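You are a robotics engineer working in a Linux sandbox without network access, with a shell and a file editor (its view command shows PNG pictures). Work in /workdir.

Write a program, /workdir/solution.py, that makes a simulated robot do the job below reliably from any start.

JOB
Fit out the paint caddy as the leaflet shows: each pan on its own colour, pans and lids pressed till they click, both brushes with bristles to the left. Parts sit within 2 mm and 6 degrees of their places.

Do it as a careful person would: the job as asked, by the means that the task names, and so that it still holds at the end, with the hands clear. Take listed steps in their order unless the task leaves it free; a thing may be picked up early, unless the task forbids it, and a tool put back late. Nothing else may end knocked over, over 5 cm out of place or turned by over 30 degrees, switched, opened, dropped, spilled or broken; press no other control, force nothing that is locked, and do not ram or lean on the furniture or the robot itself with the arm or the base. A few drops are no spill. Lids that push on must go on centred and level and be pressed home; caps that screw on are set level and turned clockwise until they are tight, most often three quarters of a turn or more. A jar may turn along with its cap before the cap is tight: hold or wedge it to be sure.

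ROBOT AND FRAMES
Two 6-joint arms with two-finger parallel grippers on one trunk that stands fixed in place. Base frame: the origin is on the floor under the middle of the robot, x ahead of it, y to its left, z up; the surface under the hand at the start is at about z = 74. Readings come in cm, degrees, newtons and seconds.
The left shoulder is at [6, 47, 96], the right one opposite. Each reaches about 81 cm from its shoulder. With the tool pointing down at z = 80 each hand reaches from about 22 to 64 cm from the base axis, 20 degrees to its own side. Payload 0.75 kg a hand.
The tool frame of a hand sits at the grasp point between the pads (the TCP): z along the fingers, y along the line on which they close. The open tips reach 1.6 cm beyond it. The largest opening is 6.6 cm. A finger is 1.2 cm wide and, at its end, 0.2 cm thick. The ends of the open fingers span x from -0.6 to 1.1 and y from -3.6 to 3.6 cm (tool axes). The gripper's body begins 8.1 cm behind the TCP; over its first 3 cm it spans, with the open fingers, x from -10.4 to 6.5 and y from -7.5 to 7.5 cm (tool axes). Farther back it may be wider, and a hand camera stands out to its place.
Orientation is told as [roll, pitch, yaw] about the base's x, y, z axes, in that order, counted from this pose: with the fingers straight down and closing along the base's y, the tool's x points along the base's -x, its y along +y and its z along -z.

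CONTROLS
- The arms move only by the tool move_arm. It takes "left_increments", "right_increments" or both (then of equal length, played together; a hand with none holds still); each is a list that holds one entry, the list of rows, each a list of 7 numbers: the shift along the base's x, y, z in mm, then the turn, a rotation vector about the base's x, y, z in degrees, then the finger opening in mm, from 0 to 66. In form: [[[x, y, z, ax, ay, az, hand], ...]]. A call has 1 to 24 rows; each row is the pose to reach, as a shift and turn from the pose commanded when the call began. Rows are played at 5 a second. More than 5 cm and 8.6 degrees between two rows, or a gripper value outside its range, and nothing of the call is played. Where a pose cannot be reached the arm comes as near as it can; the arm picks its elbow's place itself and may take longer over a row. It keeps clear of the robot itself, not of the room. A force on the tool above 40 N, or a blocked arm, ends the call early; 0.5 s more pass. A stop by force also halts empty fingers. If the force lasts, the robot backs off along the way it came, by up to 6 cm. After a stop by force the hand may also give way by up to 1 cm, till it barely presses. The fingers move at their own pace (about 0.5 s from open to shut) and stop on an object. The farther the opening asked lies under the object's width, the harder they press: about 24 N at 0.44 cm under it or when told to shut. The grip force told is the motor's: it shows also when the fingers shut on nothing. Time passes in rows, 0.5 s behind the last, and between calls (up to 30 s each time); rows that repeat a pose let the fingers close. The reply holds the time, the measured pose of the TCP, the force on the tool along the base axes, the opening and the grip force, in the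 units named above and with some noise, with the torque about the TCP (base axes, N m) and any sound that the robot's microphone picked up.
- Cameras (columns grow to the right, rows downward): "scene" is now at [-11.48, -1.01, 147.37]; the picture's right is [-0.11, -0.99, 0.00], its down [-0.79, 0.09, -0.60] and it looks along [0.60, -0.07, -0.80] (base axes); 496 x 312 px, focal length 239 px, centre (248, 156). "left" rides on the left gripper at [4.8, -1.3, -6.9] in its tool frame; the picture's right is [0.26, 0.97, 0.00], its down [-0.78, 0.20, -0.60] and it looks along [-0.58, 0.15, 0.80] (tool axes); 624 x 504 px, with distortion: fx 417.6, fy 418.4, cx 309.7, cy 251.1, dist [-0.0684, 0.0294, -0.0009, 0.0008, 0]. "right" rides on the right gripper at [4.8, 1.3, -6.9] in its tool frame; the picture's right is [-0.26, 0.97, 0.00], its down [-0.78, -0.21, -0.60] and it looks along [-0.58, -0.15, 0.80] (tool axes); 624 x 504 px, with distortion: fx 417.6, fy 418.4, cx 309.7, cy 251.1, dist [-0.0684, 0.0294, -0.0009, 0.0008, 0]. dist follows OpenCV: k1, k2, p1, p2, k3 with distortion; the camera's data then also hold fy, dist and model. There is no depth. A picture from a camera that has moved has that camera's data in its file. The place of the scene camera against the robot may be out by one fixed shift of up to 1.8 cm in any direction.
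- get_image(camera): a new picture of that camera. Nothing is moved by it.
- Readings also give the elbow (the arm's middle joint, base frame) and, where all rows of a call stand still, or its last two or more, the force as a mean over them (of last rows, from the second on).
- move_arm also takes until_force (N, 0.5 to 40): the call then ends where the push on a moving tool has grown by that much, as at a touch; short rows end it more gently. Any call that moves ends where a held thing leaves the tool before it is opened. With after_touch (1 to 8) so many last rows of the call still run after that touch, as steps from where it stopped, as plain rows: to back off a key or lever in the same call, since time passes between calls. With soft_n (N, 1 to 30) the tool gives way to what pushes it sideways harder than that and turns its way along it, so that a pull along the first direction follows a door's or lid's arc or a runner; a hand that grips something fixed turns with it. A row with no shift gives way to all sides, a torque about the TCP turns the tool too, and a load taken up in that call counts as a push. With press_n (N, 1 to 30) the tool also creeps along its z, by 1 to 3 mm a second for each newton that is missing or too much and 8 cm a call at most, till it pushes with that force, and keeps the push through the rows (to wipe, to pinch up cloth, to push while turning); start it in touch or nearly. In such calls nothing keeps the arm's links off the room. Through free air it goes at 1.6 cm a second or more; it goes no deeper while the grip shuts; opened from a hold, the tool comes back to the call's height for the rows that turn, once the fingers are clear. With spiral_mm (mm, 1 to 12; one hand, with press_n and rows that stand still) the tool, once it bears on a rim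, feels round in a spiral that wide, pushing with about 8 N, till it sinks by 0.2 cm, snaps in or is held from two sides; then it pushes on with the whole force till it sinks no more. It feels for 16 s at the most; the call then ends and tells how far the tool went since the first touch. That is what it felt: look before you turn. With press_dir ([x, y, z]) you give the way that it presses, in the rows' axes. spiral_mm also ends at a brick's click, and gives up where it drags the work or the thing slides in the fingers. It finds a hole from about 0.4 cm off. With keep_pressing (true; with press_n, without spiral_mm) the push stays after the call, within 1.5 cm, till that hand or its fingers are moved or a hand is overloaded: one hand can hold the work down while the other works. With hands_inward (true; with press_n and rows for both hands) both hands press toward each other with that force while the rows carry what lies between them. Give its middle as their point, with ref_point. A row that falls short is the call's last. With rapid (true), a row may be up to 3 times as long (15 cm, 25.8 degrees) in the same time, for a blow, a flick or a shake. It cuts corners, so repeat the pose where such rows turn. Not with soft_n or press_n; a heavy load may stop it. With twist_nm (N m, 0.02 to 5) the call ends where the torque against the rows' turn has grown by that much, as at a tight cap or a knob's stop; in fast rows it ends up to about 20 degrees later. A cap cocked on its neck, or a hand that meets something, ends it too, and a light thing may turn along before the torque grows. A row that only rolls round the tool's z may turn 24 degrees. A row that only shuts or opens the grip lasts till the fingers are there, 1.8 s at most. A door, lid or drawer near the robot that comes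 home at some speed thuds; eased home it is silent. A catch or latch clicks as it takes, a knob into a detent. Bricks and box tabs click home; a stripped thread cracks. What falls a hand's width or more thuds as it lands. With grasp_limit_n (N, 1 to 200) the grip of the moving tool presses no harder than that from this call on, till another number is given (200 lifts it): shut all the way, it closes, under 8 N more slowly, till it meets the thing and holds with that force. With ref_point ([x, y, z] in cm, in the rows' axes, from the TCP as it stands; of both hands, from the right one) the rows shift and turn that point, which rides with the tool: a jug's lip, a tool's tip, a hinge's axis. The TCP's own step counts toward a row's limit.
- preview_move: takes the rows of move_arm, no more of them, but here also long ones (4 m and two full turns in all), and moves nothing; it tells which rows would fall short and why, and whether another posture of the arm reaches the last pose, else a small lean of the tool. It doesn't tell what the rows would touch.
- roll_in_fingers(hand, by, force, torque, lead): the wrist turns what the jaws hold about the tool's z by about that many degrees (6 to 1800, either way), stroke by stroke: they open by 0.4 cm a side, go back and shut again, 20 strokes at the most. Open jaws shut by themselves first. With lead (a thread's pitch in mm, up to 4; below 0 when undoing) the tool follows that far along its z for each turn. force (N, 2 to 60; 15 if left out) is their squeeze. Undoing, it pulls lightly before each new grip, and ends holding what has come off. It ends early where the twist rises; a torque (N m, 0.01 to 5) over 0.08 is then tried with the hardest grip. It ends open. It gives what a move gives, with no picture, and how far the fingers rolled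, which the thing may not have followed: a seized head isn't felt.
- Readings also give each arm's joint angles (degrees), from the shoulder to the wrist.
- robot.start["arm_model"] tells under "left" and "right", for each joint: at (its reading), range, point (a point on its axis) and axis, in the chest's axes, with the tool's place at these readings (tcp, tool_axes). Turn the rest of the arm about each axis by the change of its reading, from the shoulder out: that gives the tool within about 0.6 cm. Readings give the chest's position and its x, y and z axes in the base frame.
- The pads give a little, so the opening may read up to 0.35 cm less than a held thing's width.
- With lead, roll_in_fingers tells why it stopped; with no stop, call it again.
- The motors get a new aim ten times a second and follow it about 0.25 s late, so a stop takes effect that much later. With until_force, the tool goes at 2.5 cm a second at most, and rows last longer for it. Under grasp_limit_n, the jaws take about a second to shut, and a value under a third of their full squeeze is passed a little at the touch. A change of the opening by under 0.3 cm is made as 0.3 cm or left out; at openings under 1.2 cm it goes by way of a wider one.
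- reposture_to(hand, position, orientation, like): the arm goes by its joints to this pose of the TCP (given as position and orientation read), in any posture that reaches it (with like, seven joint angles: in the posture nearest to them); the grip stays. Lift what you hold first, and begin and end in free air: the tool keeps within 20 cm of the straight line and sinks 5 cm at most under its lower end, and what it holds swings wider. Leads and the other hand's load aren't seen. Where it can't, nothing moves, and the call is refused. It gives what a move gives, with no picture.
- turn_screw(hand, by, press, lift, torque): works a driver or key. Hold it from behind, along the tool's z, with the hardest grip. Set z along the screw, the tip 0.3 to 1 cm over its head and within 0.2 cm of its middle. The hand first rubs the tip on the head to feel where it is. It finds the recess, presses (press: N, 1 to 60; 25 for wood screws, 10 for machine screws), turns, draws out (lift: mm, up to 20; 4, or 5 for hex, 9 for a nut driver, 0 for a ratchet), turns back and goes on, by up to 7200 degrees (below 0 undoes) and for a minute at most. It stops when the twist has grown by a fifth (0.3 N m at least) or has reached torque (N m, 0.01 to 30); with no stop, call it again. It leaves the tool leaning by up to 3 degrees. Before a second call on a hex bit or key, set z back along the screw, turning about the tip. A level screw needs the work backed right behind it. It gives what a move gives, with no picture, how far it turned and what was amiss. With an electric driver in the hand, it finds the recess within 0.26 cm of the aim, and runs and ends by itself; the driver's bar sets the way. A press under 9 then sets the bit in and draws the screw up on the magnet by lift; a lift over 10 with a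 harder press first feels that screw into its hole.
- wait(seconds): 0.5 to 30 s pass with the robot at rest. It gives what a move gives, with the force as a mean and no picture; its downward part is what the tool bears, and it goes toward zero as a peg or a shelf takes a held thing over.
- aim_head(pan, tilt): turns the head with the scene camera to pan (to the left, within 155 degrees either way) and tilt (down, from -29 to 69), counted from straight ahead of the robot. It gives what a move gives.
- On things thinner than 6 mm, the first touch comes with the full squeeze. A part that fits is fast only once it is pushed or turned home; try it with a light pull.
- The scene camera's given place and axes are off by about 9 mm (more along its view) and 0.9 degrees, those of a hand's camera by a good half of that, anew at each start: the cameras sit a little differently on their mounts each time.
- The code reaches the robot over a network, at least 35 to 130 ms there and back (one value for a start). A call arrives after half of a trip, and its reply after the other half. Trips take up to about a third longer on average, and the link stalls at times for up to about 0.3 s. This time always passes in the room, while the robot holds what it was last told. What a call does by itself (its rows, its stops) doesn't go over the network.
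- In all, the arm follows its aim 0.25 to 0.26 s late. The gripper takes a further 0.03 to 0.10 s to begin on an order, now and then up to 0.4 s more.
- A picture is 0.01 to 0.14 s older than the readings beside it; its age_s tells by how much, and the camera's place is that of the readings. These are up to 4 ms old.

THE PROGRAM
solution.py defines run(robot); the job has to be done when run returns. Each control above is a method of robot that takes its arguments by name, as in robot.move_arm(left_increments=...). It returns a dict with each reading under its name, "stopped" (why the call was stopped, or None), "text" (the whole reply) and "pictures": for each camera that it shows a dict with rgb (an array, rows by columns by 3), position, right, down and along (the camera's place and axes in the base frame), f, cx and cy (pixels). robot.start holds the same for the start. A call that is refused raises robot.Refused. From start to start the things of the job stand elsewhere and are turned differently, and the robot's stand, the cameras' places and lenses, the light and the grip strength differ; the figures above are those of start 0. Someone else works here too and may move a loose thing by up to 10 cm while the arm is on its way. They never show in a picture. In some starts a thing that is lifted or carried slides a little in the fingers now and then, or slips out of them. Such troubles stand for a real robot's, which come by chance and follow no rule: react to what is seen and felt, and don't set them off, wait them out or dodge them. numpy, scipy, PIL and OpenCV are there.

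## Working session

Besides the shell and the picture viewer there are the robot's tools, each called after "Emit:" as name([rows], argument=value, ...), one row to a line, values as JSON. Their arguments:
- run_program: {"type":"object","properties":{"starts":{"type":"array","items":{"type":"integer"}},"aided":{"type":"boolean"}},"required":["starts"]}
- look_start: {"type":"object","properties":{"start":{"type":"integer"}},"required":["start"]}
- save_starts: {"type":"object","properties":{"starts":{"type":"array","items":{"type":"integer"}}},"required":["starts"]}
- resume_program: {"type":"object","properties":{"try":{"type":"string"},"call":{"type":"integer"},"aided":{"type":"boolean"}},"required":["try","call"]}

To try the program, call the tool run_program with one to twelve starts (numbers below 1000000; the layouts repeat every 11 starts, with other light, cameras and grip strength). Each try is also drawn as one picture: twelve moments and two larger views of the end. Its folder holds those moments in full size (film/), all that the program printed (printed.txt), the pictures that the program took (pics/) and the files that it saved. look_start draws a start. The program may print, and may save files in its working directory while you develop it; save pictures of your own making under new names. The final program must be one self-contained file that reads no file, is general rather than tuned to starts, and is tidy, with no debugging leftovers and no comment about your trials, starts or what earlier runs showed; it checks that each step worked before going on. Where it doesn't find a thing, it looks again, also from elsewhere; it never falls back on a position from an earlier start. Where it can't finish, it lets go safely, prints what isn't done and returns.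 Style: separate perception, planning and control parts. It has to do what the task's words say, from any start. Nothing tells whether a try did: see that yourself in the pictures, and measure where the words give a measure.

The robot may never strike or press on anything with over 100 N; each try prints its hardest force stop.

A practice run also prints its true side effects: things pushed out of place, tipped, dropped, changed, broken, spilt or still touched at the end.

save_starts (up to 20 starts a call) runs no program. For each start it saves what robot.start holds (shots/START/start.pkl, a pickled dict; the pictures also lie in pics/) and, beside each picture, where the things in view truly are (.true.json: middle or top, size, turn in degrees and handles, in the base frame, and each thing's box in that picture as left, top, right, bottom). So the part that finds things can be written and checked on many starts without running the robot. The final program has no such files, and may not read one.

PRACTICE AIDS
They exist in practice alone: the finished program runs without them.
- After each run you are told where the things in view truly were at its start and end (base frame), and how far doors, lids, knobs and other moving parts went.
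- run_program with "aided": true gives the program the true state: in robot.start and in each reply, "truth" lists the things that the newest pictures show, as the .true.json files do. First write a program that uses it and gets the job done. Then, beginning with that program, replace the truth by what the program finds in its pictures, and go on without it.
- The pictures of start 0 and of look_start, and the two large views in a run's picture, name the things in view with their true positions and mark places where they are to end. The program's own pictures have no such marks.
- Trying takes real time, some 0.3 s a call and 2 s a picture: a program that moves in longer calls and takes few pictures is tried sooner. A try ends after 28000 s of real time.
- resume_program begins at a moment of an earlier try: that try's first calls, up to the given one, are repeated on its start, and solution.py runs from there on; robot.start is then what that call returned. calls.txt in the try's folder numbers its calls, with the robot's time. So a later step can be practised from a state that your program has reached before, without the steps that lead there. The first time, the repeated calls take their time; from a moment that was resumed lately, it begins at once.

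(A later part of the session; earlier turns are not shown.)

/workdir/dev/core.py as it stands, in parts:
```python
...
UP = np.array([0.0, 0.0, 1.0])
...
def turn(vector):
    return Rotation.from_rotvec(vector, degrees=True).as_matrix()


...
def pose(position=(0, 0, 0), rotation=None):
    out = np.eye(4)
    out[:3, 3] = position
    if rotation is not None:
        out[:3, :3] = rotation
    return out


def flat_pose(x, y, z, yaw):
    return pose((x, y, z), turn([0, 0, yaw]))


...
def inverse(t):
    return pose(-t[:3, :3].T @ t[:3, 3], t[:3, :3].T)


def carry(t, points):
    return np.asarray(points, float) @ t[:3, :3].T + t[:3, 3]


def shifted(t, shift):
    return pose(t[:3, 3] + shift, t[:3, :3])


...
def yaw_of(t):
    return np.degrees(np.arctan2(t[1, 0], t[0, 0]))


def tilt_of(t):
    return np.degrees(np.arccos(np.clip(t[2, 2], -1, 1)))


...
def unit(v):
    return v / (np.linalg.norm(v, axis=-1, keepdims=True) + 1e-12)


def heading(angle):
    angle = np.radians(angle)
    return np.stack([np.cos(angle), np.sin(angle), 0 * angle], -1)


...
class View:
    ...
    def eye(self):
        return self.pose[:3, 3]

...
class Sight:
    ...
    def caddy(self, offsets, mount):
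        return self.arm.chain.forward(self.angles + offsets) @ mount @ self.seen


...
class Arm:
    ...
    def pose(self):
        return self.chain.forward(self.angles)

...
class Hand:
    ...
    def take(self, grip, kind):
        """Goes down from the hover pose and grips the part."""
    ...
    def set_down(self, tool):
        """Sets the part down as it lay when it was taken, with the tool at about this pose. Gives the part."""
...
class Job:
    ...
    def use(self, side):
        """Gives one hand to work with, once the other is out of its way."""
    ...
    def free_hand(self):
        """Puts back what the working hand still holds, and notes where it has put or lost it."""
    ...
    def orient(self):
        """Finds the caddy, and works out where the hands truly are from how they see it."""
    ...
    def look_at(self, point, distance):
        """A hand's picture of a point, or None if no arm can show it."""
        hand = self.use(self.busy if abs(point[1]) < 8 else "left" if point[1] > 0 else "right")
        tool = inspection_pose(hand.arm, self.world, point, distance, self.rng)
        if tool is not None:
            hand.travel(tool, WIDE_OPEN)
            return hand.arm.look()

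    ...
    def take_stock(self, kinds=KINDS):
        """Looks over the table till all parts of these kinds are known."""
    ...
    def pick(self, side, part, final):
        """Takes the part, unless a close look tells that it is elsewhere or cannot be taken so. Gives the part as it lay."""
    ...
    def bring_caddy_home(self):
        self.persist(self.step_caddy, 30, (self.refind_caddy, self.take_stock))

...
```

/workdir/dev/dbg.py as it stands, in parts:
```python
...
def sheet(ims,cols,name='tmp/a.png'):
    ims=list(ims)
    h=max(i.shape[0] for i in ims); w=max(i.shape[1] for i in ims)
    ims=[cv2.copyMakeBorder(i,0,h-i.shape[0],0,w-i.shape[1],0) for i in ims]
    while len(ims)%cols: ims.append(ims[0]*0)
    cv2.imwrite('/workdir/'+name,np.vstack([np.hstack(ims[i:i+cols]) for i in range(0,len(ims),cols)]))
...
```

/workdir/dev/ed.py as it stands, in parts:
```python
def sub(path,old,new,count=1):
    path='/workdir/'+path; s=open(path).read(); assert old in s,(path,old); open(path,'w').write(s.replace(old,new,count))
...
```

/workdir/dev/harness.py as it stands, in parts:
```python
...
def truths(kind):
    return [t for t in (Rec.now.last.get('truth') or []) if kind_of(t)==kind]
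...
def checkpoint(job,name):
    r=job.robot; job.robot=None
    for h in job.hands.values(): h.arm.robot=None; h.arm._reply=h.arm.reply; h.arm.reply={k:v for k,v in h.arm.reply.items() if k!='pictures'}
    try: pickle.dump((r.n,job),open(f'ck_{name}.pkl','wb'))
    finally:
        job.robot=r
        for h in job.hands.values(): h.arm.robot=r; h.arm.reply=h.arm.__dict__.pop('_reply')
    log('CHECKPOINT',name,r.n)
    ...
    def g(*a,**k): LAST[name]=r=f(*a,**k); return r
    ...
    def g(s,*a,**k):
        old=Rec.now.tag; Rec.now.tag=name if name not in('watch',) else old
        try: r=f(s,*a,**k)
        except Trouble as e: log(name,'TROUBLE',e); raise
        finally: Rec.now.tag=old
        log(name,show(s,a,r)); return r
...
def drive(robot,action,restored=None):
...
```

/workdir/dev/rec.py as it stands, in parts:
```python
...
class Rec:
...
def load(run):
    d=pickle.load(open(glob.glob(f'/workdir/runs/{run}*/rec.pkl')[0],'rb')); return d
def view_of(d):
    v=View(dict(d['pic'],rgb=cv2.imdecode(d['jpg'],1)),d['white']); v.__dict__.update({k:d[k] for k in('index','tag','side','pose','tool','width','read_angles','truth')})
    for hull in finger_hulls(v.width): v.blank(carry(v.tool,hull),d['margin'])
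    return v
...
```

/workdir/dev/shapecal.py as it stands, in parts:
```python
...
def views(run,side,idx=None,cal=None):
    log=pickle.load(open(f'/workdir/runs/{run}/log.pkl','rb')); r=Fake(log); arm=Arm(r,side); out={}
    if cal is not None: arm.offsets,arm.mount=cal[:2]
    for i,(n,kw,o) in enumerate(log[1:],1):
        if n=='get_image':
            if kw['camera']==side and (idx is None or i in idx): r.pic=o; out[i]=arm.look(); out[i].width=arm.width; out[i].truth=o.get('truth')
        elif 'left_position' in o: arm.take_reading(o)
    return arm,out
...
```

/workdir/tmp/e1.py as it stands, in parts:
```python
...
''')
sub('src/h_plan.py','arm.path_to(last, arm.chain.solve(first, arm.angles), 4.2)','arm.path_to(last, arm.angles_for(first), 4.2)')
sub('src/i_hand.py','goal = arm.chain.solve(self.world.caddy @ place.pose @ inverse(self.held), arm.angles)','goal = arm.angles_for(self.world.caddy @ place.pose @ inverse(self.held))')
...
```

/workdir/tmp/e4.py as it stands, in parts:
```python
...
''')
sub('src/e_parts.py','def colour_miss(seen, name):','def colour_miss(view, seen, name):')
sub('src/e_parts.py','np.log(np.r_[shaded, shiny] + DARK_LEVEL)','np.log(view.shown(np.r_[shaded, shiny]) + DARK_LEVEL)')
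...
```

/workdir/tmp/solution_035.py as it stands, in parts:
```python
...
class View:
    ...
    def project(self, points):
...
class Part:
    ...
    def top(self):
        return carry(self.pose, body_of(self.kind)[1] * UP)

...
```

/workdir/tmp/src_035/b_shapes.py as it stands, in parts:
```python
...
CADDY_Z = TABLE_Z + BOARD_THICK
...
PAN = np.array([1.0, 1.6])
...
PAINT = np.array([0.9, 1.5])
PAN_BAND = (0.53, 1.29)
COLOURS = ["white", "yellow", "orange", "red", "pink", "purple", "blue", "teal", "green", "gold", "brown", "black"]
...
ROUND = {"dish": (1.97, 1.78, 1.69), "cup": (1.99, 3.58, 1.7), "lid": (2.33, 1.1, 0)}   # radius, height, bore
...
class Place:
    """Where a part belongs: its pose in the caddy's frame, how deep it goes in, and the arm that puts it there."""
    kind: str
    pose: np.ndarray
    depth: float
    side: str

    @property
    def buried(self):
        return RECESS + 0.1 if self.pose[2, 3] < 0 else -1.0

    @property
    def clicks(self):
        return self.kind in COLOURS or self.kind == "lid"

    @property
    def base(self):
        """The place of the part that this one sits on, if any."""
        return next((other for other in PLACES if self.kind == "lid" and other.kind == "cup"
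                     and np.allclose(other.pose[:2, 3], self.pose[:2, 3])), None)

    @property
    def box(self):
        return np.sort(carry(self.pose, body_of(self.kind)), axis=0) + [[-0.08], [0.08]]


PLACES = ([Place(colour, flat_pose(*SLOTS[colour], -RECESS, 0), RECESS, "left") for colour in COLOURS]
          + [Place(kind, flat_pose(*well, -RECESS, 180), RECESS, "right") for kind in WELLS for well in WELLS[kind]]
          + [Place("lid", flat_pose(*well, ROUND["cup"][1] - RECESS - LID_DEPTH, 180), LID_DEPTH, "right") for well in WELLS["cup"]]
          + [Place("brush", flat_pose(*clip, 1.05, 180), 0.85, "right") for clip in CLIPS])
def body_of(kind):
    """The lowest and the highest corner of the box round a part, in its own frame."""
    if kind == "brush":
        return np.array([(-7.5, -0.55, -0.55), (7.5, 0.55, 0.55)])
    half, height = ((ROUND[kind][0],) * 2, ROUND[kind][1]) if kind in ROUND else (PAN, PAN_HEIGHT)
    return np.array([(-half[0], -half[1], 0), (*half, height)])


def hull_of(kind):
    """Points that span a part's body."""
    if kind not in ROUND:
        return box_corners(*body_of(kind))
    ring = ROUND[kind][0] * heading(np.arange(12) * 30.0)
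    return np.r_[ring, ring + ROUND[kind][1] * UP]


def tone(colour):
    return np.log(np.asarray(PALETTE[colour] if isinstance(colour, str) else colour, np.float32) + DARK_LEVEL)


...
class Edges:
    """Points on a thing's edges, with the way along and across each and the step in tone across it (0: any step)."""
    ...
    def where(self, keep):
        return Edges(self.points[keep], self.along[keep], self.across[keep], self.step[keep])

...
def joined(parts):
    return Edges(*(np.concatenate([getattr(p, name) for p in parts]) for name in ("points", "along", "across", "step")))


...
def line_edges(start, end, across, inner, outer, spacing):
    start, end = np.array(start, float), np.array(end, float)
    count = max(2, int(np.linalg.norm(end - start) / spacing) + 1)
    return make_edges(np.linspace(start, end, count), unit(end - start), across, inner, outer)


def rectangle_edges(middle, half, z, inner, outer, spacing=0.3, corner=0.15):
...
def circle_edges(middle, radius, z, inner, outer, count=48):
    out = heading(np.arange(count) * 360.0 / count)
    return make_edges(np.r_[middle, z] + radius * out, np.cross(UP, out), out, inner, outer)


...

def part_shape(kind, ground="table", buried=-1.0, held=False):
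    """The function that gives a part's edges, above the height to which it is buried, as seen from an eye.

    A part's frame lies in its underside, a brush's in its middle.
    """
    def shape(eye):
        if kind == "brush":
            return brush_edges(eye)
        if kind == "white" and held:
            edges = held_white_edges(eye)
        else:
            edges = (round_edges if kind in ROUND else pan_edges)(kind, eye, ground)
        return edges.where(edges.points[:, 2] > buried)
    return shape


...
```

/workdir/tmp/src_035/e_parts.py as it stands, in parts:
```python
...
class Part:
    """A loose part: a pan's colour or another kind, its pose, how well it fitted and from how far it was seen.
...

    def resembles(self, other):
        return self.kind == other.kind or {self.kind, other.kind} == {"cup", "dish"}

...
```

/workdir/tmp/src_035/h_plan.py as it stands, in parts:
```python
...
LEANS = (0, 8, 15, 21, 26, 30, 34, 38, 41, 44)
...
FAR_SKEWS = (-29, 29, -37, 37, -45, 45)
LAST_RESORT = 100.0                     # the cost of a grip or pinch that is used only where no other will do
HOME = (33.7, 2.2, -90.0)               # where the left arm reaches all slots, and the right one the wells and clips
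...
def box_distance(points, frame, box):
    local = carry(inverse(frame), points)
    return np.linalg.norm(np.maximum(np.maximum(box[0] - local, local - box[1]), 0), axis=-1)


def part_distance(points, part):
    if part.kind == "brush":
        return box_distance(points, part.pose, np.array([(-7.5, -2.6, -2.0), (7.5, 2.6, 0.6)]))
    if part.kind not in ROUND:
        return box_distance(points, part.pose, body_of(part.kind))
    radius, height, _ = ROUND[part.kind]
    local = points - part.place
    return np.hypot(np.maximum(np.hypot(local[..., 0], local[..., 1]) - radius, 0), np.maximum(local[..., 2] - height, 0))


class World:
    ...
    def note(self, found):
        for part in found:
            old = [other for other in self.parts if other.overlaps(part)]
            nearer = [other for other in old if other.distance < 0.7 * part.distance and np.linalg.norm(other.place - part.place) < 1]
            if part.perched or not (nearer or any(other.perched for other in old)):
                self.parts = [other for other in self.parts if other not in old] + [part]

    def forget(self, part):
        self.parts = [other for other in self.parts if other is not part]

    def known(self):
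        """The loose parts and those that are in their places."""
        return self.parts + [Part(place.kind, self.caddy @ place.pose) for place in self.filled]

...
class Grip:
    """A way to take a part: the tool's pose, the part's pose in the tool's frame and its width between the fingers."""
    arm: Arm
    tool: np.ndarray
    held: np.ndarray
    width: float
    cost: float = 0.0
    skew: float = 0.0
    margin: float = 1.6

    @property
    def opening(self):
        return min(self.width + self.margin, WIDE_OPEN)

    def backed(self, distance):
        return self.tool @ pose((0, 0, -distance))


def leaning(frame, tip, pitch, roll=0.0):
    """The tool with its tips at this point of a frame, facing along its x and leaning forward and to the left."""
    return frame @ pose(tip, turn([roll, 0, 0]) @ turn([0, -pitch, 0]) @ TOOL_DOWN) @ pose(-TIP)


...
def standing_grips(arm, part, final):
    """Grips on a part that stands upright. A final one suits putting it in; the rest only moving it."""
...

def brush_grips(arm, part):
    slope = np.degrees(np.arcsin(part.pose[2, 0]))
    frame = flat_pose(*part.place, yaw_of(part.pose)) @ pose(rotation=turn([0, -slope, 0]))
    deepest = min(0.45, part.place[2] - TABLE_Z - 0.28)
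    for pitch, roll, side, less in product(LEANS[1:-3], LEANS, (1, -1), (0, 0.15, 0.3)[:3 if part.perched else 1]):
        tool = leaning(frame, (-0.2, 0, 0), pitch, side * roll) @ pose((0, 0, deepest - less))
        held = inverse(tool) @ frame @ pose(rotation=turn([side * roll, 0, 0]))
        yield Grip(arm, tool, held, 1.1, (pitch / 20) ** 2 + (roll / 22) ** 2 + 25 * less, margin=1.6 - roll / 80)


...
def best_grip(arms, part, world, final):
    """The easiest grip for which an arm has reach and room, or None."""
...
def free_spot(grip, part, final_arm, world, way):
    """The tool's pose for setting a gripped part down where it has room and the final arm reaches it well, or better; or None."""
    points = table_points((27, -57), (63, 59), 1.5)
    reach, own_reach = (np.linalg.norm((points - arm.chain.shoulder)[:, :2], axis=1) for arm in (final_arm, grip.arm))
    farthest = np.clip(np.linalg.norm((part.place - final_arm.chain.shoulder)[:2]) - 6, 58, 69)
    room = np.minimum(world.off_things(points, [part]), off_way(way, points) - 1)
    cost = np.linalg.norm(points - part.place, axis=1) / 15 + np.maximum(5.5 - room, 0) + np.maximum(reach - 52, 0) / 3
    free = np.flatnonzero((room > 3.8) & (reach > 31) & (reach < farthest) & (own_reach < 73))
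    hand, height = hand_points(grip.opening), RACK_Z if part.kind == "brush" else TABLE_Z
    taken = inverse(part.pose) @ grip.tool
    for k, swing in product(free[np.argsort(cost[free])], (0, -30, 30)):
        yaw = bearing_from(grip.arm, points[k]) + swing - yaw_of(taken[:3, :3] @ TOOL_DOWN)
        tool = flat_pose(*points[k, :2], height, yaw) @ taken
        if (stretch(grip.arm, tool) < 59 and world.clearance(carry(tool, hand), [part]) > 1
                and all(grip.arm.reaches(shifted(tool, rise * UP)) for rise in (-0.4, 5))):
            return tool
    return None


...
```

```bash
cd /workdir && python3 - <<'E'
import sys; sys.path.insert(0,'dev')
from ed import *
sub('src/b_shapes.py','''def tone(colour):''','''def resting(kind, rotation):
    """The pose of a part that is turned like this and rests on the level z = 0, with its middle over the origin."""
    turned = pose(rotation=rotation[:3, :3]) @ pose(-body_of(kind).mean(0))
    return shifted(turned, -carry(turned, hull_of(kind))[:, 2].min() * UP)


def tone(colour):''')
sub('src/b_shapes.py','''def part_shape(kind,''','''def toppled_edges(kind, eye):
    """The edges of a pan, cup or dish as they show from any side, from below too."""
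    height = body_of(kind)[1, 2]

    def ring(z, whole=False, outer=None):
        edges = (circle_edges((0, 0), ROUND[kind][0], z, kind, outer) if kind in ROUND
                 else rectangle_edges((0, 0), PAN, z, kind, outer, 0.25, 0.05))
        return edges.where(whole | (((eye - edges.points) * edges.across).sum(1) > 0))

    parts, foot = [ring(0, eye[2] < 0), ring(height, eye[2] > height)], ring(0).points
    for out in np.outer((-1, 1), unit(np.cross(UP, eye))) if len(foot) else ():
        corner = foot[np.argmax(unit(foot - eye) @ out)]
        parts.append(line_edges(corner + 0.15 * UP, corner + (height - 0.15) * UP, out, kind, None, 0.25))
    if kind in COLOURS[1:]:
        for band, way in zip((ring(z, outer="rim") for z in PAN_BAND), (-1, 1)):
            parts.append(Edges(band.points, band.along, band.across * 0 + way * UP, band.step))
    if eye[2] > height + 0.2 * np.linalg.norm(eye) and kind != "white":
        parts.append(circle_edges((0, 0), ROUND[kind][2], height, kind, None) if kind in ROUND
                     else rectangle_edges((0, 0), PAINT, height, kind, "rim"))
    return joined(parts)


def part_shape(kind,''')
sub('src/e_parts.py','''    def resembles(self, other):''','''    @property
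    def middle(self):
        return carry(self.pose, body_of(self.kind).mean(0))

    @property
    def toppled(self):
        return self.kind != "brush" and tilt_of(self.pose) > 50

    def resembles(self, other):''')
sub('src/h_plan.py','''    """A way to take a part: the tool's pose, the part's pose in the tool's frame and its width between the fingers."""''',
'''    """A way to take a part: the tool's pose, the part's pose in the tool's frame and its width between the fingers.

    For a toppled part, rest is the pose over a spot of the table in which it is set down again.
    """''')
sub('src/h_plan.py','''    margin: float = 1.6

''','''    margin: float = 1.6
    rest: np.ndarray = None

''')
sub('src/h_plan.py','''def brush_grips(arm, part):''','''def toppled_grips(arm, part):
    """Grips across a toppled part. Those that lean far toward its underside roll it about a quarter turn toward upright.

    The others only serve to lay it down where it can be taken so.
    """
    half, down = np.ptp(body_of(part.kind), axis=0) / 2, -part.pose[:3, 2]
    if down[2] < 0.7:
        yaws = [np.degrees(np.arctan2(down[1], down[0]))]
    else:
        yaws = yaw_of(part.pose) + np.arange(0, 360, 30 if part.kind in ROUND else 180)
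    for yaw, (facing, spare), lean in product(yaws, SETTING_LEANS.items(), (*LEANS, -15, -30)):
        tool = leaning(flat_pose(*part.middle, yaw + 90 - 90 * facing), (0, 0, 0), facing * lean) @ pose((0, 0, half.min() - 0.65))
        held = inverse(tool) @ part.pose
        roll = min(lean + spare, 90) if lean + spare >= LEAST_ROLL else 0
        width = 2 * half[np.abs(held[1, :2]).argmax()]
        cost = (lean / 20) ** 2 + (90 - roll) / 4 + 10 * (facing < 0 and not roll)
        yield Grip(arm, tool, held, width, cost, rest=resting(part.kind, turn([0, roll, 0]) @ turn([0, 0, -yaw]) @ part.pose[:3, :3]))


def brush_grips(arm, part):''')
sub('src/h_plan.py','''LAST_RESORT = 100.0 ''','''SETTING_LEANS = {1: 32, -1: 44}         # the most lean in setting a rolled part down, for a hand that faces its underside or its top
LEAST_ROLL = 70                         # from there on a part that is let go drops onto its next face
LAST_RESORT = 100.0 ''')
sub('src/h_plan.py','''    if part.kind == "brush":
        grips = [grip for arm in arms for grip in brush_grips(arm, part)]
    else:
        grips = [grip for arm in arms for grip in standing_grips(arm, part, final)]
''','''    if part.kind == "brush":
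        grips = [grip for arm in arms for grip in brush_grips(arm, part)]
    elif part.toppled:
        grips = [] if final else [grip for arm in arms for grip in toppled_grips(arm, part)]
    else:
        grips = [grip for arm in arms for grip in standing_grips(arm, part, final)]
''')
sub('src/h_plan.py','''    taken = inverse(part.pose) @ grip.tool
''','''    taken = grip.rest @ inverse(grip.held) if part.toppled else inverse(part.pose) @ grip.tool
''')
sub('src/h_plan.py','''    if part.kind not in ROUND:
        return box_distance(points, part.pose, body_of(part.kind))''','''    if part.kind not in ROUND or part.toppled:
        return box_distance(points, part.pose, body_of(part.kind))''')
E
./build.sh
cat > dev/topple.py <<'E'
"""dev only: topples parts on purpose"""
from harness import *
def knock(job,part,mode):
    """mode: 'side' or 'end'; rolls the part a quarter turn away from upright; gives the pose it should have"""
    w=job.world; side=next(p.side for p in PLACES if p.kind==part.kind); hand=job.use(side); arm=hand.arm
    half=np.ptp(body_of(part.kind),axis=0)/2
    def grips(arm_,p,final=None):
        up=p.pose[:3,2]
        if abs(up[2])<.7: yaws=[np.degrees(np.arctan2(up[1],up[0]))]
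        elif p.kind in ROUND: yaws=np.arange(0,360,30)
        else: yaws=yaw_of(p.pose)+np.array([0,180])+90*(mode=='end')
        for yaw,(facing,spare),lean in product(yaws,SETTING_LEANS.items(),LEANS):
            if lean+spare<72: continue
            tool=leaning(flat_pose(*p.middle,yaw+90-90*facing),(0,0,0),facing*lean)@pose((0,0,half.min()-.65)); held=inverse(tool)@p.pose
            roll=min(lean+spare,90); g=Grip(arm_,tool,held,2*half[np.abs(held[1,:2]).argmax()],(lean/20)**2+(90-roll)/2,rest=resting(p.kind,turn([0,roll,0])@turn([0,0,-yaw])@p.pose[:3,:3]))
            g.short=90-roll; yield g
    saved=core.standing_grips,core.toppled_grips; core.standing_grips=core.toppled_grips=grips
    try:
        grip=best_grip([arm],part,w,False)
        if grip is None: return None
        if not part.toppled: part=job.pick(side,part,False)
        else: hand.take(grip,part.kind); w.forget(part)
    finally: core.standing_grips,core.toppled_grips=saved
    grip=hand.grip; fake=Part(part.kind,part.pose@pose(rotation=turn([0,90,0]))) if not part.toppled else part
    spot=free_spot(grip,fake,arm,w,[w.caddy])
    if spot is None: print('no spot'); hand.set_down(grip.tool); w.note([part]); return None
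    frame=spot@grip.held@inverse(grip.rest)
    hand.set_down(spot)
    new=Part(part.kind,frame@resting(part.kind,turn([0,grip.short,0])@grip.rest[:3,:3]),perched=True); w.note([new])
    return new
def T(part,r=5): return [(t['centre'],t['foot_top_z'],t['tilt'],t['yaw']) for t in truths(part.kind) if np.linalg.norm(t['centre']-part.middle)<r]
E
cat > solution.py <<'E'
import sys; sys.path.insert(0,'/workdir/dev')
from topple import *
def shots(job,part,n,label):
    for i in range(n):
        Rec.now.tag='shot'; target=part.middle*(1,1,0)+(0,0,CADDY_Z)+job.rng.uniform(0,7)*heading(job.rng.uniform(0,360))
        v=job.look_at(target,job.rng.uniform(16,29))
        if v: Rec.now.views[-1].update(kind=part.kind,expect=part.pose,target=target,caddy=job.world.caddy,others=[(p.kind,p.pose) for p in job.world.known() if p is not part],label=label)
    Rec.now.tag=''; print(label,part.kind,part.middle,round(tilt_of(part.pose)),T(part))
def act(job):
    job.orient(); job.take_stock(); job.bring_caddy_home(); w=job.world; checkpoint(job,'ready')
    rng=np.random.default_rng(int(abs(w.caddy[0,3])*1000))
    kinds=['cup','cup','dish','dish','white']+list(rng.permutation(COLOURS[1:])[:6])
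    for k,kind in enumerate(kinds):
        try:
            part=next(p for p in w.parts if p.kind==kind and not p.perched)
            new=knock(job,part,'end' if k in(5,) else 'side')
            if new is None: print('cannot',kind); continue
            shots(job,new,4,'end' if k in (5,) else 'side')
            if k in (1,3,4,6,7,8):
                new=knock(job,new,'side')
                if new is None: print('cannot again',kind); continue
                shots(job,new,4,'over')
        except Trouble as e: print(kind,'TROUBLE',e); job.free_hand()
    checkpoint(job,'toppled')
def run(robot):
    drive(robot,act)
E
cp solution.py dev/driver_topple.py; python3 -c "import solution"
```

```text
(no output)
```

Emit:
run_program(starts=[0,3,8,20], aided=true)

```text
start 0: the program ran to its end; ended at 771 s after 429 calls; force stops 0; side effects: none; picture: runs/036_start0/film.png
truly, at the start (base frame, cm): paint caddy middle [47.9, -3.4, 75.6], turned -95.0 degrees; steel water cup middle [47.0, -39.5, 75.8], turned -2.0 degrees; china mixing dish middle [48.0, -33.5, 74.9], turned 165.0 degrees; pocket brush middle [70.2, -23.7, 76.0], turned -178.0 degrees; steel water cup middle [48.1, -24.9, 75.8], turned 90.0 degrees; china mixing dish middle [53.0, -48.3, 74.9], turned 135.0 degrees; pocket brush middle [74.5, -23.5, 76.0], turned -178.0 degrees; white paint pan middle [46.8, 34.5, 74.8], turned -165.0 degrees; yellow paint pan middle [34.7, 33.8, 74.8], turned 124.0 degrees; orange paint pan middle [55.4, 21.3, 74.8], turned -80.0 degrees; red paint pan middle [47.8, 18.9, 74.8], turned 125.0 degrees; pink paint pan middle [48.4, 43.7, 74.8], turned -109.0 degrees; purple paint pan middle [37.7, 25.8, 74.8], turned 96.0 degrees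; blue paint pan middle [63.0, 24.0, 74.8], turned -102.0 degrees; teal paint pan middle [54.1, 37.1, 74.8], turned 131.0 degrees; green paint pan middle [40.9, 20.0, 74.8], turned -86.0 degrees
truly, at the end (base frame, cm): paint caddy middle [33.6, 2.3, 75.6], turned -93.0 degrees; steel water cup middle [48.3, -41.5, 75.8], turned 132.0 degrees; china mixing dish middle [45.1, -33.3, 76.0], turned 80.0 degrees; pocket brush middle [70.2, -23.7, 76.0], turned -178.0 degrees; steel water cup middle [48.1, -24.6, 76.0], turned 88.0 degrees; china mixing dish middle [52.8, -48.1, 76.0], turned 123.0 degrees; pocket brush middle [74.5, -23.5, 76.0], turned -178.0 degrees; white paint pan middle [47.5, 33.6, 74.8], turned -48.0 degrees; yellow paint pan middle [34.7, 33.8, 74.8], turned 124.0 degrees; orange paint pan middle [50.3, 20.4, 75.0], turned 119.0 degrees; red paint pan middle [41.5, 37.9, 74.8], turned -44.0 degrees; pink paint pan middle [48.4, 43.7, 74.8], turned -109.0 degrees; purple paint pan middle [36.7, 25.8, 75.0], turned 176.0 degrees; blue paint pan middle [63.0, 24.0, 74.8], turned -102.0 degrees; teal paint pan middle [56.1, 42.7, 75.0], turned -35.0 degrees; green paint pan middle [46.0, 26.0, 74.8], turned -58.0 degrees
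Trying again: the fingers did not close on the red
Trying again: a part is not where it was
side cup [ 48.   -25.5   75.99] 90 [([48.1, -24.6, 76.0], [73.2, 78.8], 90, 88.0)]
side cup [ 46.5  -42.    75.99] 90 [([46.5, -41.5, 76.0], [73.3, 78.7], 90, 68.0)]
over cup [ 48.   -42.    75.79] 180 [([48.3, -41.5, 75.8], [74.0, 77.6], 180, 132.0)]
side dish [ 45.   -34.5   75.97] 90 [([45.1, -33.3, 76.0], [73.6, 78.3], 90, 80.0)]
side dish [ 52.5 -48.   75.9] 90 [([52.8, -48.1, 76.0], [74.0, 78.0], 90, 123.0)]
cannot again dish
side white [48. 33. 75.] 90 [([47.1, 33.8, 75.0], [74.0, 76.0], 90, 132.0)]
over white [48.   33.   74.75] 180 [([47.5, 33.6, 74.8], [74.0, 75.5], 180, -48.0)]
end brown [42.  49.5 75.6] 90 []
side red [42.  37.5 75. ] 90 [([41.0, 38.2, 75.0], [74.0, 76.0], 90, 136.0)]
over red [42.   37.5  74.75] 180 [([41.5, 37.9, 74.8], [74.0, 75.5], 180, -44.0)]
side green [46.5 25.5 75. ] 90 [([45.9, 26.2, 75.0], [74.0, 76.0], 90, 121.0)]
over green [46.5  25.5  74.75] 180 [([46.0, 26.0, 74.8], [74.0, 75.5], 180, -58.0)]
side orange [51.  19.5 75. ] 90 [([50.3, 20.4, 75.0], [74.0, 76.0], 90, 119.0)]
cannot again orange
side purple [37.5 25.5 75. ] 90 [([36.7, 25.8, 75.0], [74.0, 76.0], 90, 176.0)]
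side teal [57. 42. 75.] 90 [([56.1, 42.7, 75.0], [74.0, 76.0], 90, -35.0)]
Not done: white, yellow, orange, red, pink, purple, blue, teal, green, gold, brown, black, dish, dish, cup, cup, lid, lid, brush, brush

start 3: the program ran to its end; ended at 652 s after 362 calls; force stops 0; side effects: none; picture: runs/036_start3/film.png
truly, at the start (base frame, cm): paint caddy middle [45.3, 10.9, 75.6], turned 35.0 degrees; steel water cup middle [47.5, -21.4, 75.8], turned 13.0 degrees; china mixing dish middle [58.8, -32.5, 74.9], turned 148.0 degrees; pocket brush middle [67.6, -14.2, 76.0], turned 149.0 degrees; steel water cup middle [36.8, -25.4, 75.8], turned -4.0 degrees; china mixing dish middle [30.5, -25.3, 74.9], turned 157.0 degrees; pocket brush middle [71.4, -16.4, 76.0], turned 149.0 degrees; white paint pan middle [54.9, 53.5, 74.8], turned -126.0 degrees; yellow paint pan middle [37.0, 41.2, 74.8], turned -53.0 degrees; orange paint pan middle [68.4, 40.6, 74.8], turned 175.0 degrees; red paint pan middle [47.4, 34.2, 74.8], turned 3.0 degrees; pink paint pan middle [72.3, 47.4, 74.8], turned -71.0 degrees; purple paint pan middle [32.3, 30.6, 74.8], turned 5.0 degrees; blue paint pan middle [53.5, 34.9, 74.8], turned 144.0 degrees; teal paint pan middle [55.7, 41.2, 74.8], turned -141.0 degrees; green paint pan middle [40.8, 36.0, 74.8], turned 53.0 degrees
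truly, at the end (base frame, cm): paint caddy middle [34.1, 2.8, 75.6], turned -87.0 degrees; steel water cup middle [46.4, -30.0, 75.8], turned -56.0 degrees; china mixing dish middle [55.8, -35.5, 76.0], turned 133.0 degrees; pocket brush middle [67.6, -14.2, 76.0], turned 149.0 degrees; steel water cup middle [38.5, -26.0, 76.0], turned 154.0 degrees; china mixing dish middle [38.0, -35.8, 76.0], turned 81.0 degrees; pocket brush middle [71.4, -16.4, 76.0], turned 149.0 degrees; yellow paint pan middle [41.4, 49.7, 75.6], turned -116.0 degrees; orange paint pan middle [68.4, 40.6, 74.8], turned 175.0 degrees; red paint pan middle [47.4, 34.2, 74.8], turned 3.0 degrees; purple paint pan middle [37.2, 27.1, 74.8], turned 117.0 degrees; blue paint pan middle [53.5, 34.9, 74.8], turned 144.0 degrees; teal paint pan middle [54.9, 42.3, 75.0], turned -35.0 degrees; gold paint pan middle [63.5, 37.0, 74.8], turned -105.0 degrees; brown paint pan middle [43.2, 41.5, 74.8], turned 26.0 degrees; black paint pan middle [49.4, 46.9, 74.8], turned 28.0 degrees
side cup [ 39.   -25.5   75.99] 90 [([38.2, -25.9, 76.0], [73.3, 78.7], 90, 154.0)]
side cup [ 46.5  -30.    75.99] 90 [([45.6, -30.5, 76.0], [73.4, 78.6], 90, -36.0)]
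over cup [ 46.5  -30.    75.79] 180 [([46.4, -30.0, 75.8], [74.0, 77.6], 180, -56.0)]
side dish [ 39.   -34.5   75.97] 90 [([38.0, -35.8, 76.0], [73.8, 78.2], 90, 81.0)]
side dish [ 57.   -36.    75.97] 90 [([55.8, -35.5, 76.0], [73.2, 78.8], 90, 133.0)]
cannot again dish
side white [55.5 54.  75. ] 90 [([55.1, 54.1, 75.0], [74.0, 76.0], 90, -22.0)]
cannot again white
end yellow [42.  49.5 75.6] 90 [([41.4, 49.7, 75.6], [74.0, 77.2], 90, -116.0)]
side black [49.5 46.5 75. ] 90 [([49.0, 46.6, 75.0], [74.0, 76.0], 90, -150.0)]
over black [49.5  46.5  74.75] 180 []
side teal [55.5 42.  75. ] 90 [([54.9, 42.3, 75.0], [74.0, 76.0], 90, -35.0)]
cannot again teal
side purple [37.5 28.5 75. ] 90 [([37.0, 28.8, 75.0], [74.0, 76.0], 90, -61.0)]
over purple [37.5  27.   74.75] 180 [([37.2, 27.1, 74.8], [74.0, 75.5], 180, 117.0)]
side green [40.5 34.5 75. ] 90 [([40.0, 34.7, 75.0], [74.0, 76.0], 90, 130.0)]
gold TROUBLE a part is not where it was
Not done: white, yellow, orange, red, pink, purple, blue, teal, green, gold, brown, black, dish, dish, cup, cup, lid, lid, brush, brush

start 8: the program ran to its end; ended at 654 s after 357 calls; force stops 0; side effects: none; picture: runs/036_start8/film.png
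truly, at the start (base frame, cm): paint caddy middle [60.4, 2.0, 75.6], turned -88.0 degrees; steel water cup middle [41.3, -19.9, 75.8], turned 157.0 degrees; china mixing dish middle [52.3, -21.1, 74.9], turned 46.0 degrees; pocket brush middle [70.1, -30.9, 76.0], turned -178.0 degrees; steel water cup middle [43.0, -8.5, 75.8], turned 121.0 degrees; china mixing dish middle [41.0, -29.6, 74.9], turned -77.0 degrees; pocket brush middle [74.5, -30.7, 76.0], turned -178.0 degrees; white paint pan middle [48.8, 42.8, 74.8], turned 46.0 degrees; yellow paint pan middle [42.1, 33.9, 74.8], turned 111.0 degrees; orange paint pan middle [59.6, 29.0, 74.8], turned 102.0 degrees; red paint pan middle [46.2, 14.4, 74.8], turned -139.0 degrees; purple paint pan middle [37.1, 23.0, 74.8], turned -134.0 degrees; blue paint pan middle [47.7, 23.1, 74.8], turned -171.0 degrees; teal paint pan middle [66.3, 39.6, 74.8], turned -112.0 degrees; green paint pan middle [52.6, 22.9, 74.8], turned -106.0 degrees; gold paint pan middle [66.2, 26.6, 74.8], turned 158.0 degrees
truly, at the end (base frame, cm): paint caddy middle [34.4, 3.1, 75.6], turned -87.0 degrees; steel water cup middle [49.1, -29.7, 76.0], turned -38.0 degrees; china mixing dish middle [50.6, -21.0, 76.0], turned 87.0 degrees; pocket brush middle [70.1, -30.9, 76.0], turned -178.0 degrees; steel water cup middle [33.6, -20.4, 75.8], turned 117.0 degrees; china mixing dish middle [40.6, -29.5, 74.9], turned -13.0 degrees; pocket brush middle [74.5, -30.7, 76.0], turned -178.0 degrees; white paint pan middle [47.2, 42.7, 74.8], turned -156.0 degrees; yellow paint pan middle [42.3, 33.8, 75.0], turned 130.0 degrees; orange paint pan middle [50.5, 29.4, 75.0], turned 152.0 degrees; red paint pan middle [35.2, 30.5,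 74.8], turned -119.0 degrees; pink paint pan middle [61.1, 44.3, 74.8], turned 155.0 degrees; purple paint pan middle [37.1, 23.0, 74.8], turned -134.0 degrees; blue paint pan middle [47.2, 22.2, 74.8], turned -166.0 degrees; teal paint pan middle [66.3, 39.6, 74.8], turned -112.0 degrees; green paint pan middle [52.6, 22.9, 74.8], turned -106.0 degrees
Trying again: the fingers did not close on the red
Trying again: a part is not where it was
side cup [ 49.5  -30.    75.99] 90 [([49.0, -29.4, 76.0], [73.5, 78.5], 90, -38.0)]
side cup [ 33.   -21.    75.98] 90 [([32.1, -21.3, 76.0], [73.5, 78.5], 90, 105.0)]
over cup [ 34.5  -21.    75.79] 180 [([33.6, -20.4, 75.8], [74.0, 77.6], 180, 117.0)]
side dish [ 51.   -21.    75.97] 90 [([50.6, -21.0, 76.0], [73.8, 78.2], 90, 87.0)]
side dish [ 40.5  -30.    75.97] 90 [([40.2, -29.5, 76.0], [73.7, 78.3], 90, -94.0)]
over dish [ 40.5  -30.    74.89] 180 [([40.6, -29.5, 74.9], [74.0, 75.8], 180, -13.0)]
side white [48. 42. 75.] 90 [([46.7, 42.6, 75.0], [74.0, 76.0], 90, 24.0)]
over white [48.   42.   74.75] 180 [([47.2, 42.7, 74.8], [74.0, 75.5], 180, -156.0)]
orange TROUBLE the left arm cannot reach [54.  31.4 78.4]
side brown [43.5 48.  75. ] 90 []
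over brown [43.5  48.   74.75] 180 []
cannot teal
gold TROUBLE the left arm cannot reach [53.9 31.3 77.1]
black TROUBLE the left arm did not get to [53.3 37.6 82.5]
side yellow [43.5 33.  75. ] 90 [([42.3, 33.8, 75.0], [74.0, 76.0], 90, 130.0)]
Not done: white, yellow, orange, red, pink, purple, blue, teal, green, gold, brown, black, dish, dish, cup, cup, lid, lid, brush, brush

start 20: the program ran to its end; ended at 717 s after 383 calls; force stops 0; side effects: none; picture: runs/036_start20/film.png
truly, at the start (base frame, cm): paint caddy middle [43.9, -6.1, 75.6], turned 5.0 degrees; steel water cup middle [41.8, -47.2, 75.8], turned -104.0 degrees; china mixing dish middle [34.3, -41.7, 74.9], turned 108.0 degrees; pocket brush middle [64.4, -33.0, 76.0], turned 156.0 degrees; steel water cup middle [51.6, -33.1, 75.8], turned -165.0 degrees; china mixing dish middle [31.5, -28.7, 74.9], turned -88.0 degrees; pocket brush middle [68.5, -34.7, 76.0], turned 156.0 degrees; white paint pan middle [45.9, 39.9, 74.8], turned 176.0 degrees; yellow paint pan middle [29.8, 27.1, 74.8], turned -109.0 degrees; orange paint pan middle [55.6, 22.0, 74.8], turned 152.0 degrees; red paint pan middle [43.7, 9.3, 74.8], turned 23.0 degrees; pink paint pan middle [52.6, 40.2, 74.8], turned -37.0 degrees; purple paint pan middle [49.2, 15.7, 74.8], turned 163.0 degrees; blue paint pan middle [40.2, 16.8, 74.8], turned 0.0 degrees; teal paint pan middle [66.6, 32.6, 74.8], turned 106.0 degrees; green paint pan middle [43.4, 27.2, 74.8], turned 5.0 degrees
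truly, at the end (base frame, cm): paint caddy middle [33.2, 2.1, 75.6], turned -87.0 degrees; steel water cup middle [43.5, -46.3, 75.8], turned -74.0 degrees; china mixing dish middle [39.7, -39.0, 76.0], turned 74.0 degrees; pocket brush middle [64.4, -33.0, 76.0], turned 156.0 degrees; steel water cup middle [51.7, -33.1, 76.0], turned 78.0 degrees; china mixing dish middle [37.0, -28.5, 74.9], turned -88.0 degrees; pocket brush middle [68.5, -34.7, 76.0], turned 156.0 degrees; white paint pan middle [44.4, 40.5, 74.8], turned -40.0 degrees; yellow paint pan middle [47.4, 34.3, 74.8], turned -49.0 degrees; orange paint pan middle [55.6, 22.0, 74.8], turned 152.0 degrees; red paint pan middle [50.1, 27.3, 75.0], turned -54.0 degrees; pink paint pan middle [52.6, 40.2, 74.8], turned -37.0 degrees; purple paint pan middle [54.8, 33.0, 74.8], turned 164.0 degrees; blue paint pan middle [36.7, 25.8, 75.6], turned -154.0 degrees; teal paint pan middle [66.6, 32.6, 74.8], turned 106.0 degrees; green paint pan middle [43.4, 27.2, 74.8], turned 5.0 degrees
side cup [ 52.5  -33.    75.99] 90 [([51.7, -33.1, 76.0], [73.7, 78.3], 90, 78.0)]
side cup [ 42.   -48.    75.99] 90 [([40.8, -47.2, 76.0], [73.7, 78.4], 90, -59.0)]
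over cup [ 43.5  -46.5   75.79] 180 [([43.5, -46.3, 75.8], [74.0, 77.6], 180, -74.0)]
side dish [ 40.5  -39.    75.97] 90 [([39.7, -39.0, 76.0], [73.5, 78.5], 90, 74.0)]
side dish [ 36.   -28.5   75.97] 90 [([35.1, -28.0, 76.0], [73.6, 78.4], 90, -89.0)]
over dish [ 37.5  -28.5   74.89] 180 [([37.0, -28.5, 74.9], [74.0, 75.8], 180, -88.0)]
side white [45.  40.5 75. ] 90 [([44.2, 40.5, 75.0], [74.0, 76.0], 90, 140.0)]
over white [45.   40.5  74.75] 180 [([44.4, 40.5, 74.8], [74.0, 75.5], 180, -40.0)]
end blue [37.5 25.5 75.6] 90 [([36.7, 25.8, 75.6], [74.0, 77.2], 90, -154.0)]
cannot purple
side gold [49.5 16.5 75. ] 90 []
cannot again gold
side yellow [48.  34.5 75. ] 90 [([47.6, 34.5, 75.0], [74.0, 76.0], 90, 136.0)]
over yellow [48.   34.5  74.75] 180 [([47.4, 34.3, 74.8], [74.0, 75.5], 180, -49.0)]
cannot orange
side red [51. 27. 75.] 90 [([50.1, 27.3, 75.0], [74.0, 76.0], 90, -54.0)]
Not done: white, yellow, orange, red, pink, purple, blue, teal, green, gold, brown, black, dish, dish, cup, cup, lid, lid, brush, brush
```

```bash
cd /workdir && cp tmp/solution_035.py solution.py && ls runs | tail -5 && cat > tmp/top0.py <<'E'
import sys; sys.path.insert(0,'/workdir/dev')
from rec import *
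from dbg import draw,sheet
S=[]
for run in sorted(glob.glob('/workdir/runs/036_*')):
    d=pickle.load(open(run+'/rec.pkl','rb'))
    for v in d['views']:
        if 'expect' in v: v['run']=run.split('/')[-1]; S.append(v)
pickle.dump(S,open('/workdir/tmp/top.pkl','wb')); print(len(S))
ims=[]
for s in S[:128:2]:
    v=view_of(s); p=Part(s['kind'],s['expect']); c=v.project(p.middle).astype(int)
    im=cv2.copyMakeBorder(np.clip(v.rgb,0,255).astype(np.uint8)[:,:,::-1].copy(),200,200,200,200,0)
    c=np.clip(c,-100,(724,604))+200
    t=cv2.resize(im[c[1]-80:c[1]+80,c[0]-80:c[0]+80],(200,200)); cv2.putText(t,f"{s['kind']} {s['label']}",(2,12),0,.45,(0,255,255)); ims.append(t)
sheet(ims,8)
E
python3 tmp/top0.py
```

```text
035_start114
036_start0
036_start20
036_start3
036_start8
208
```

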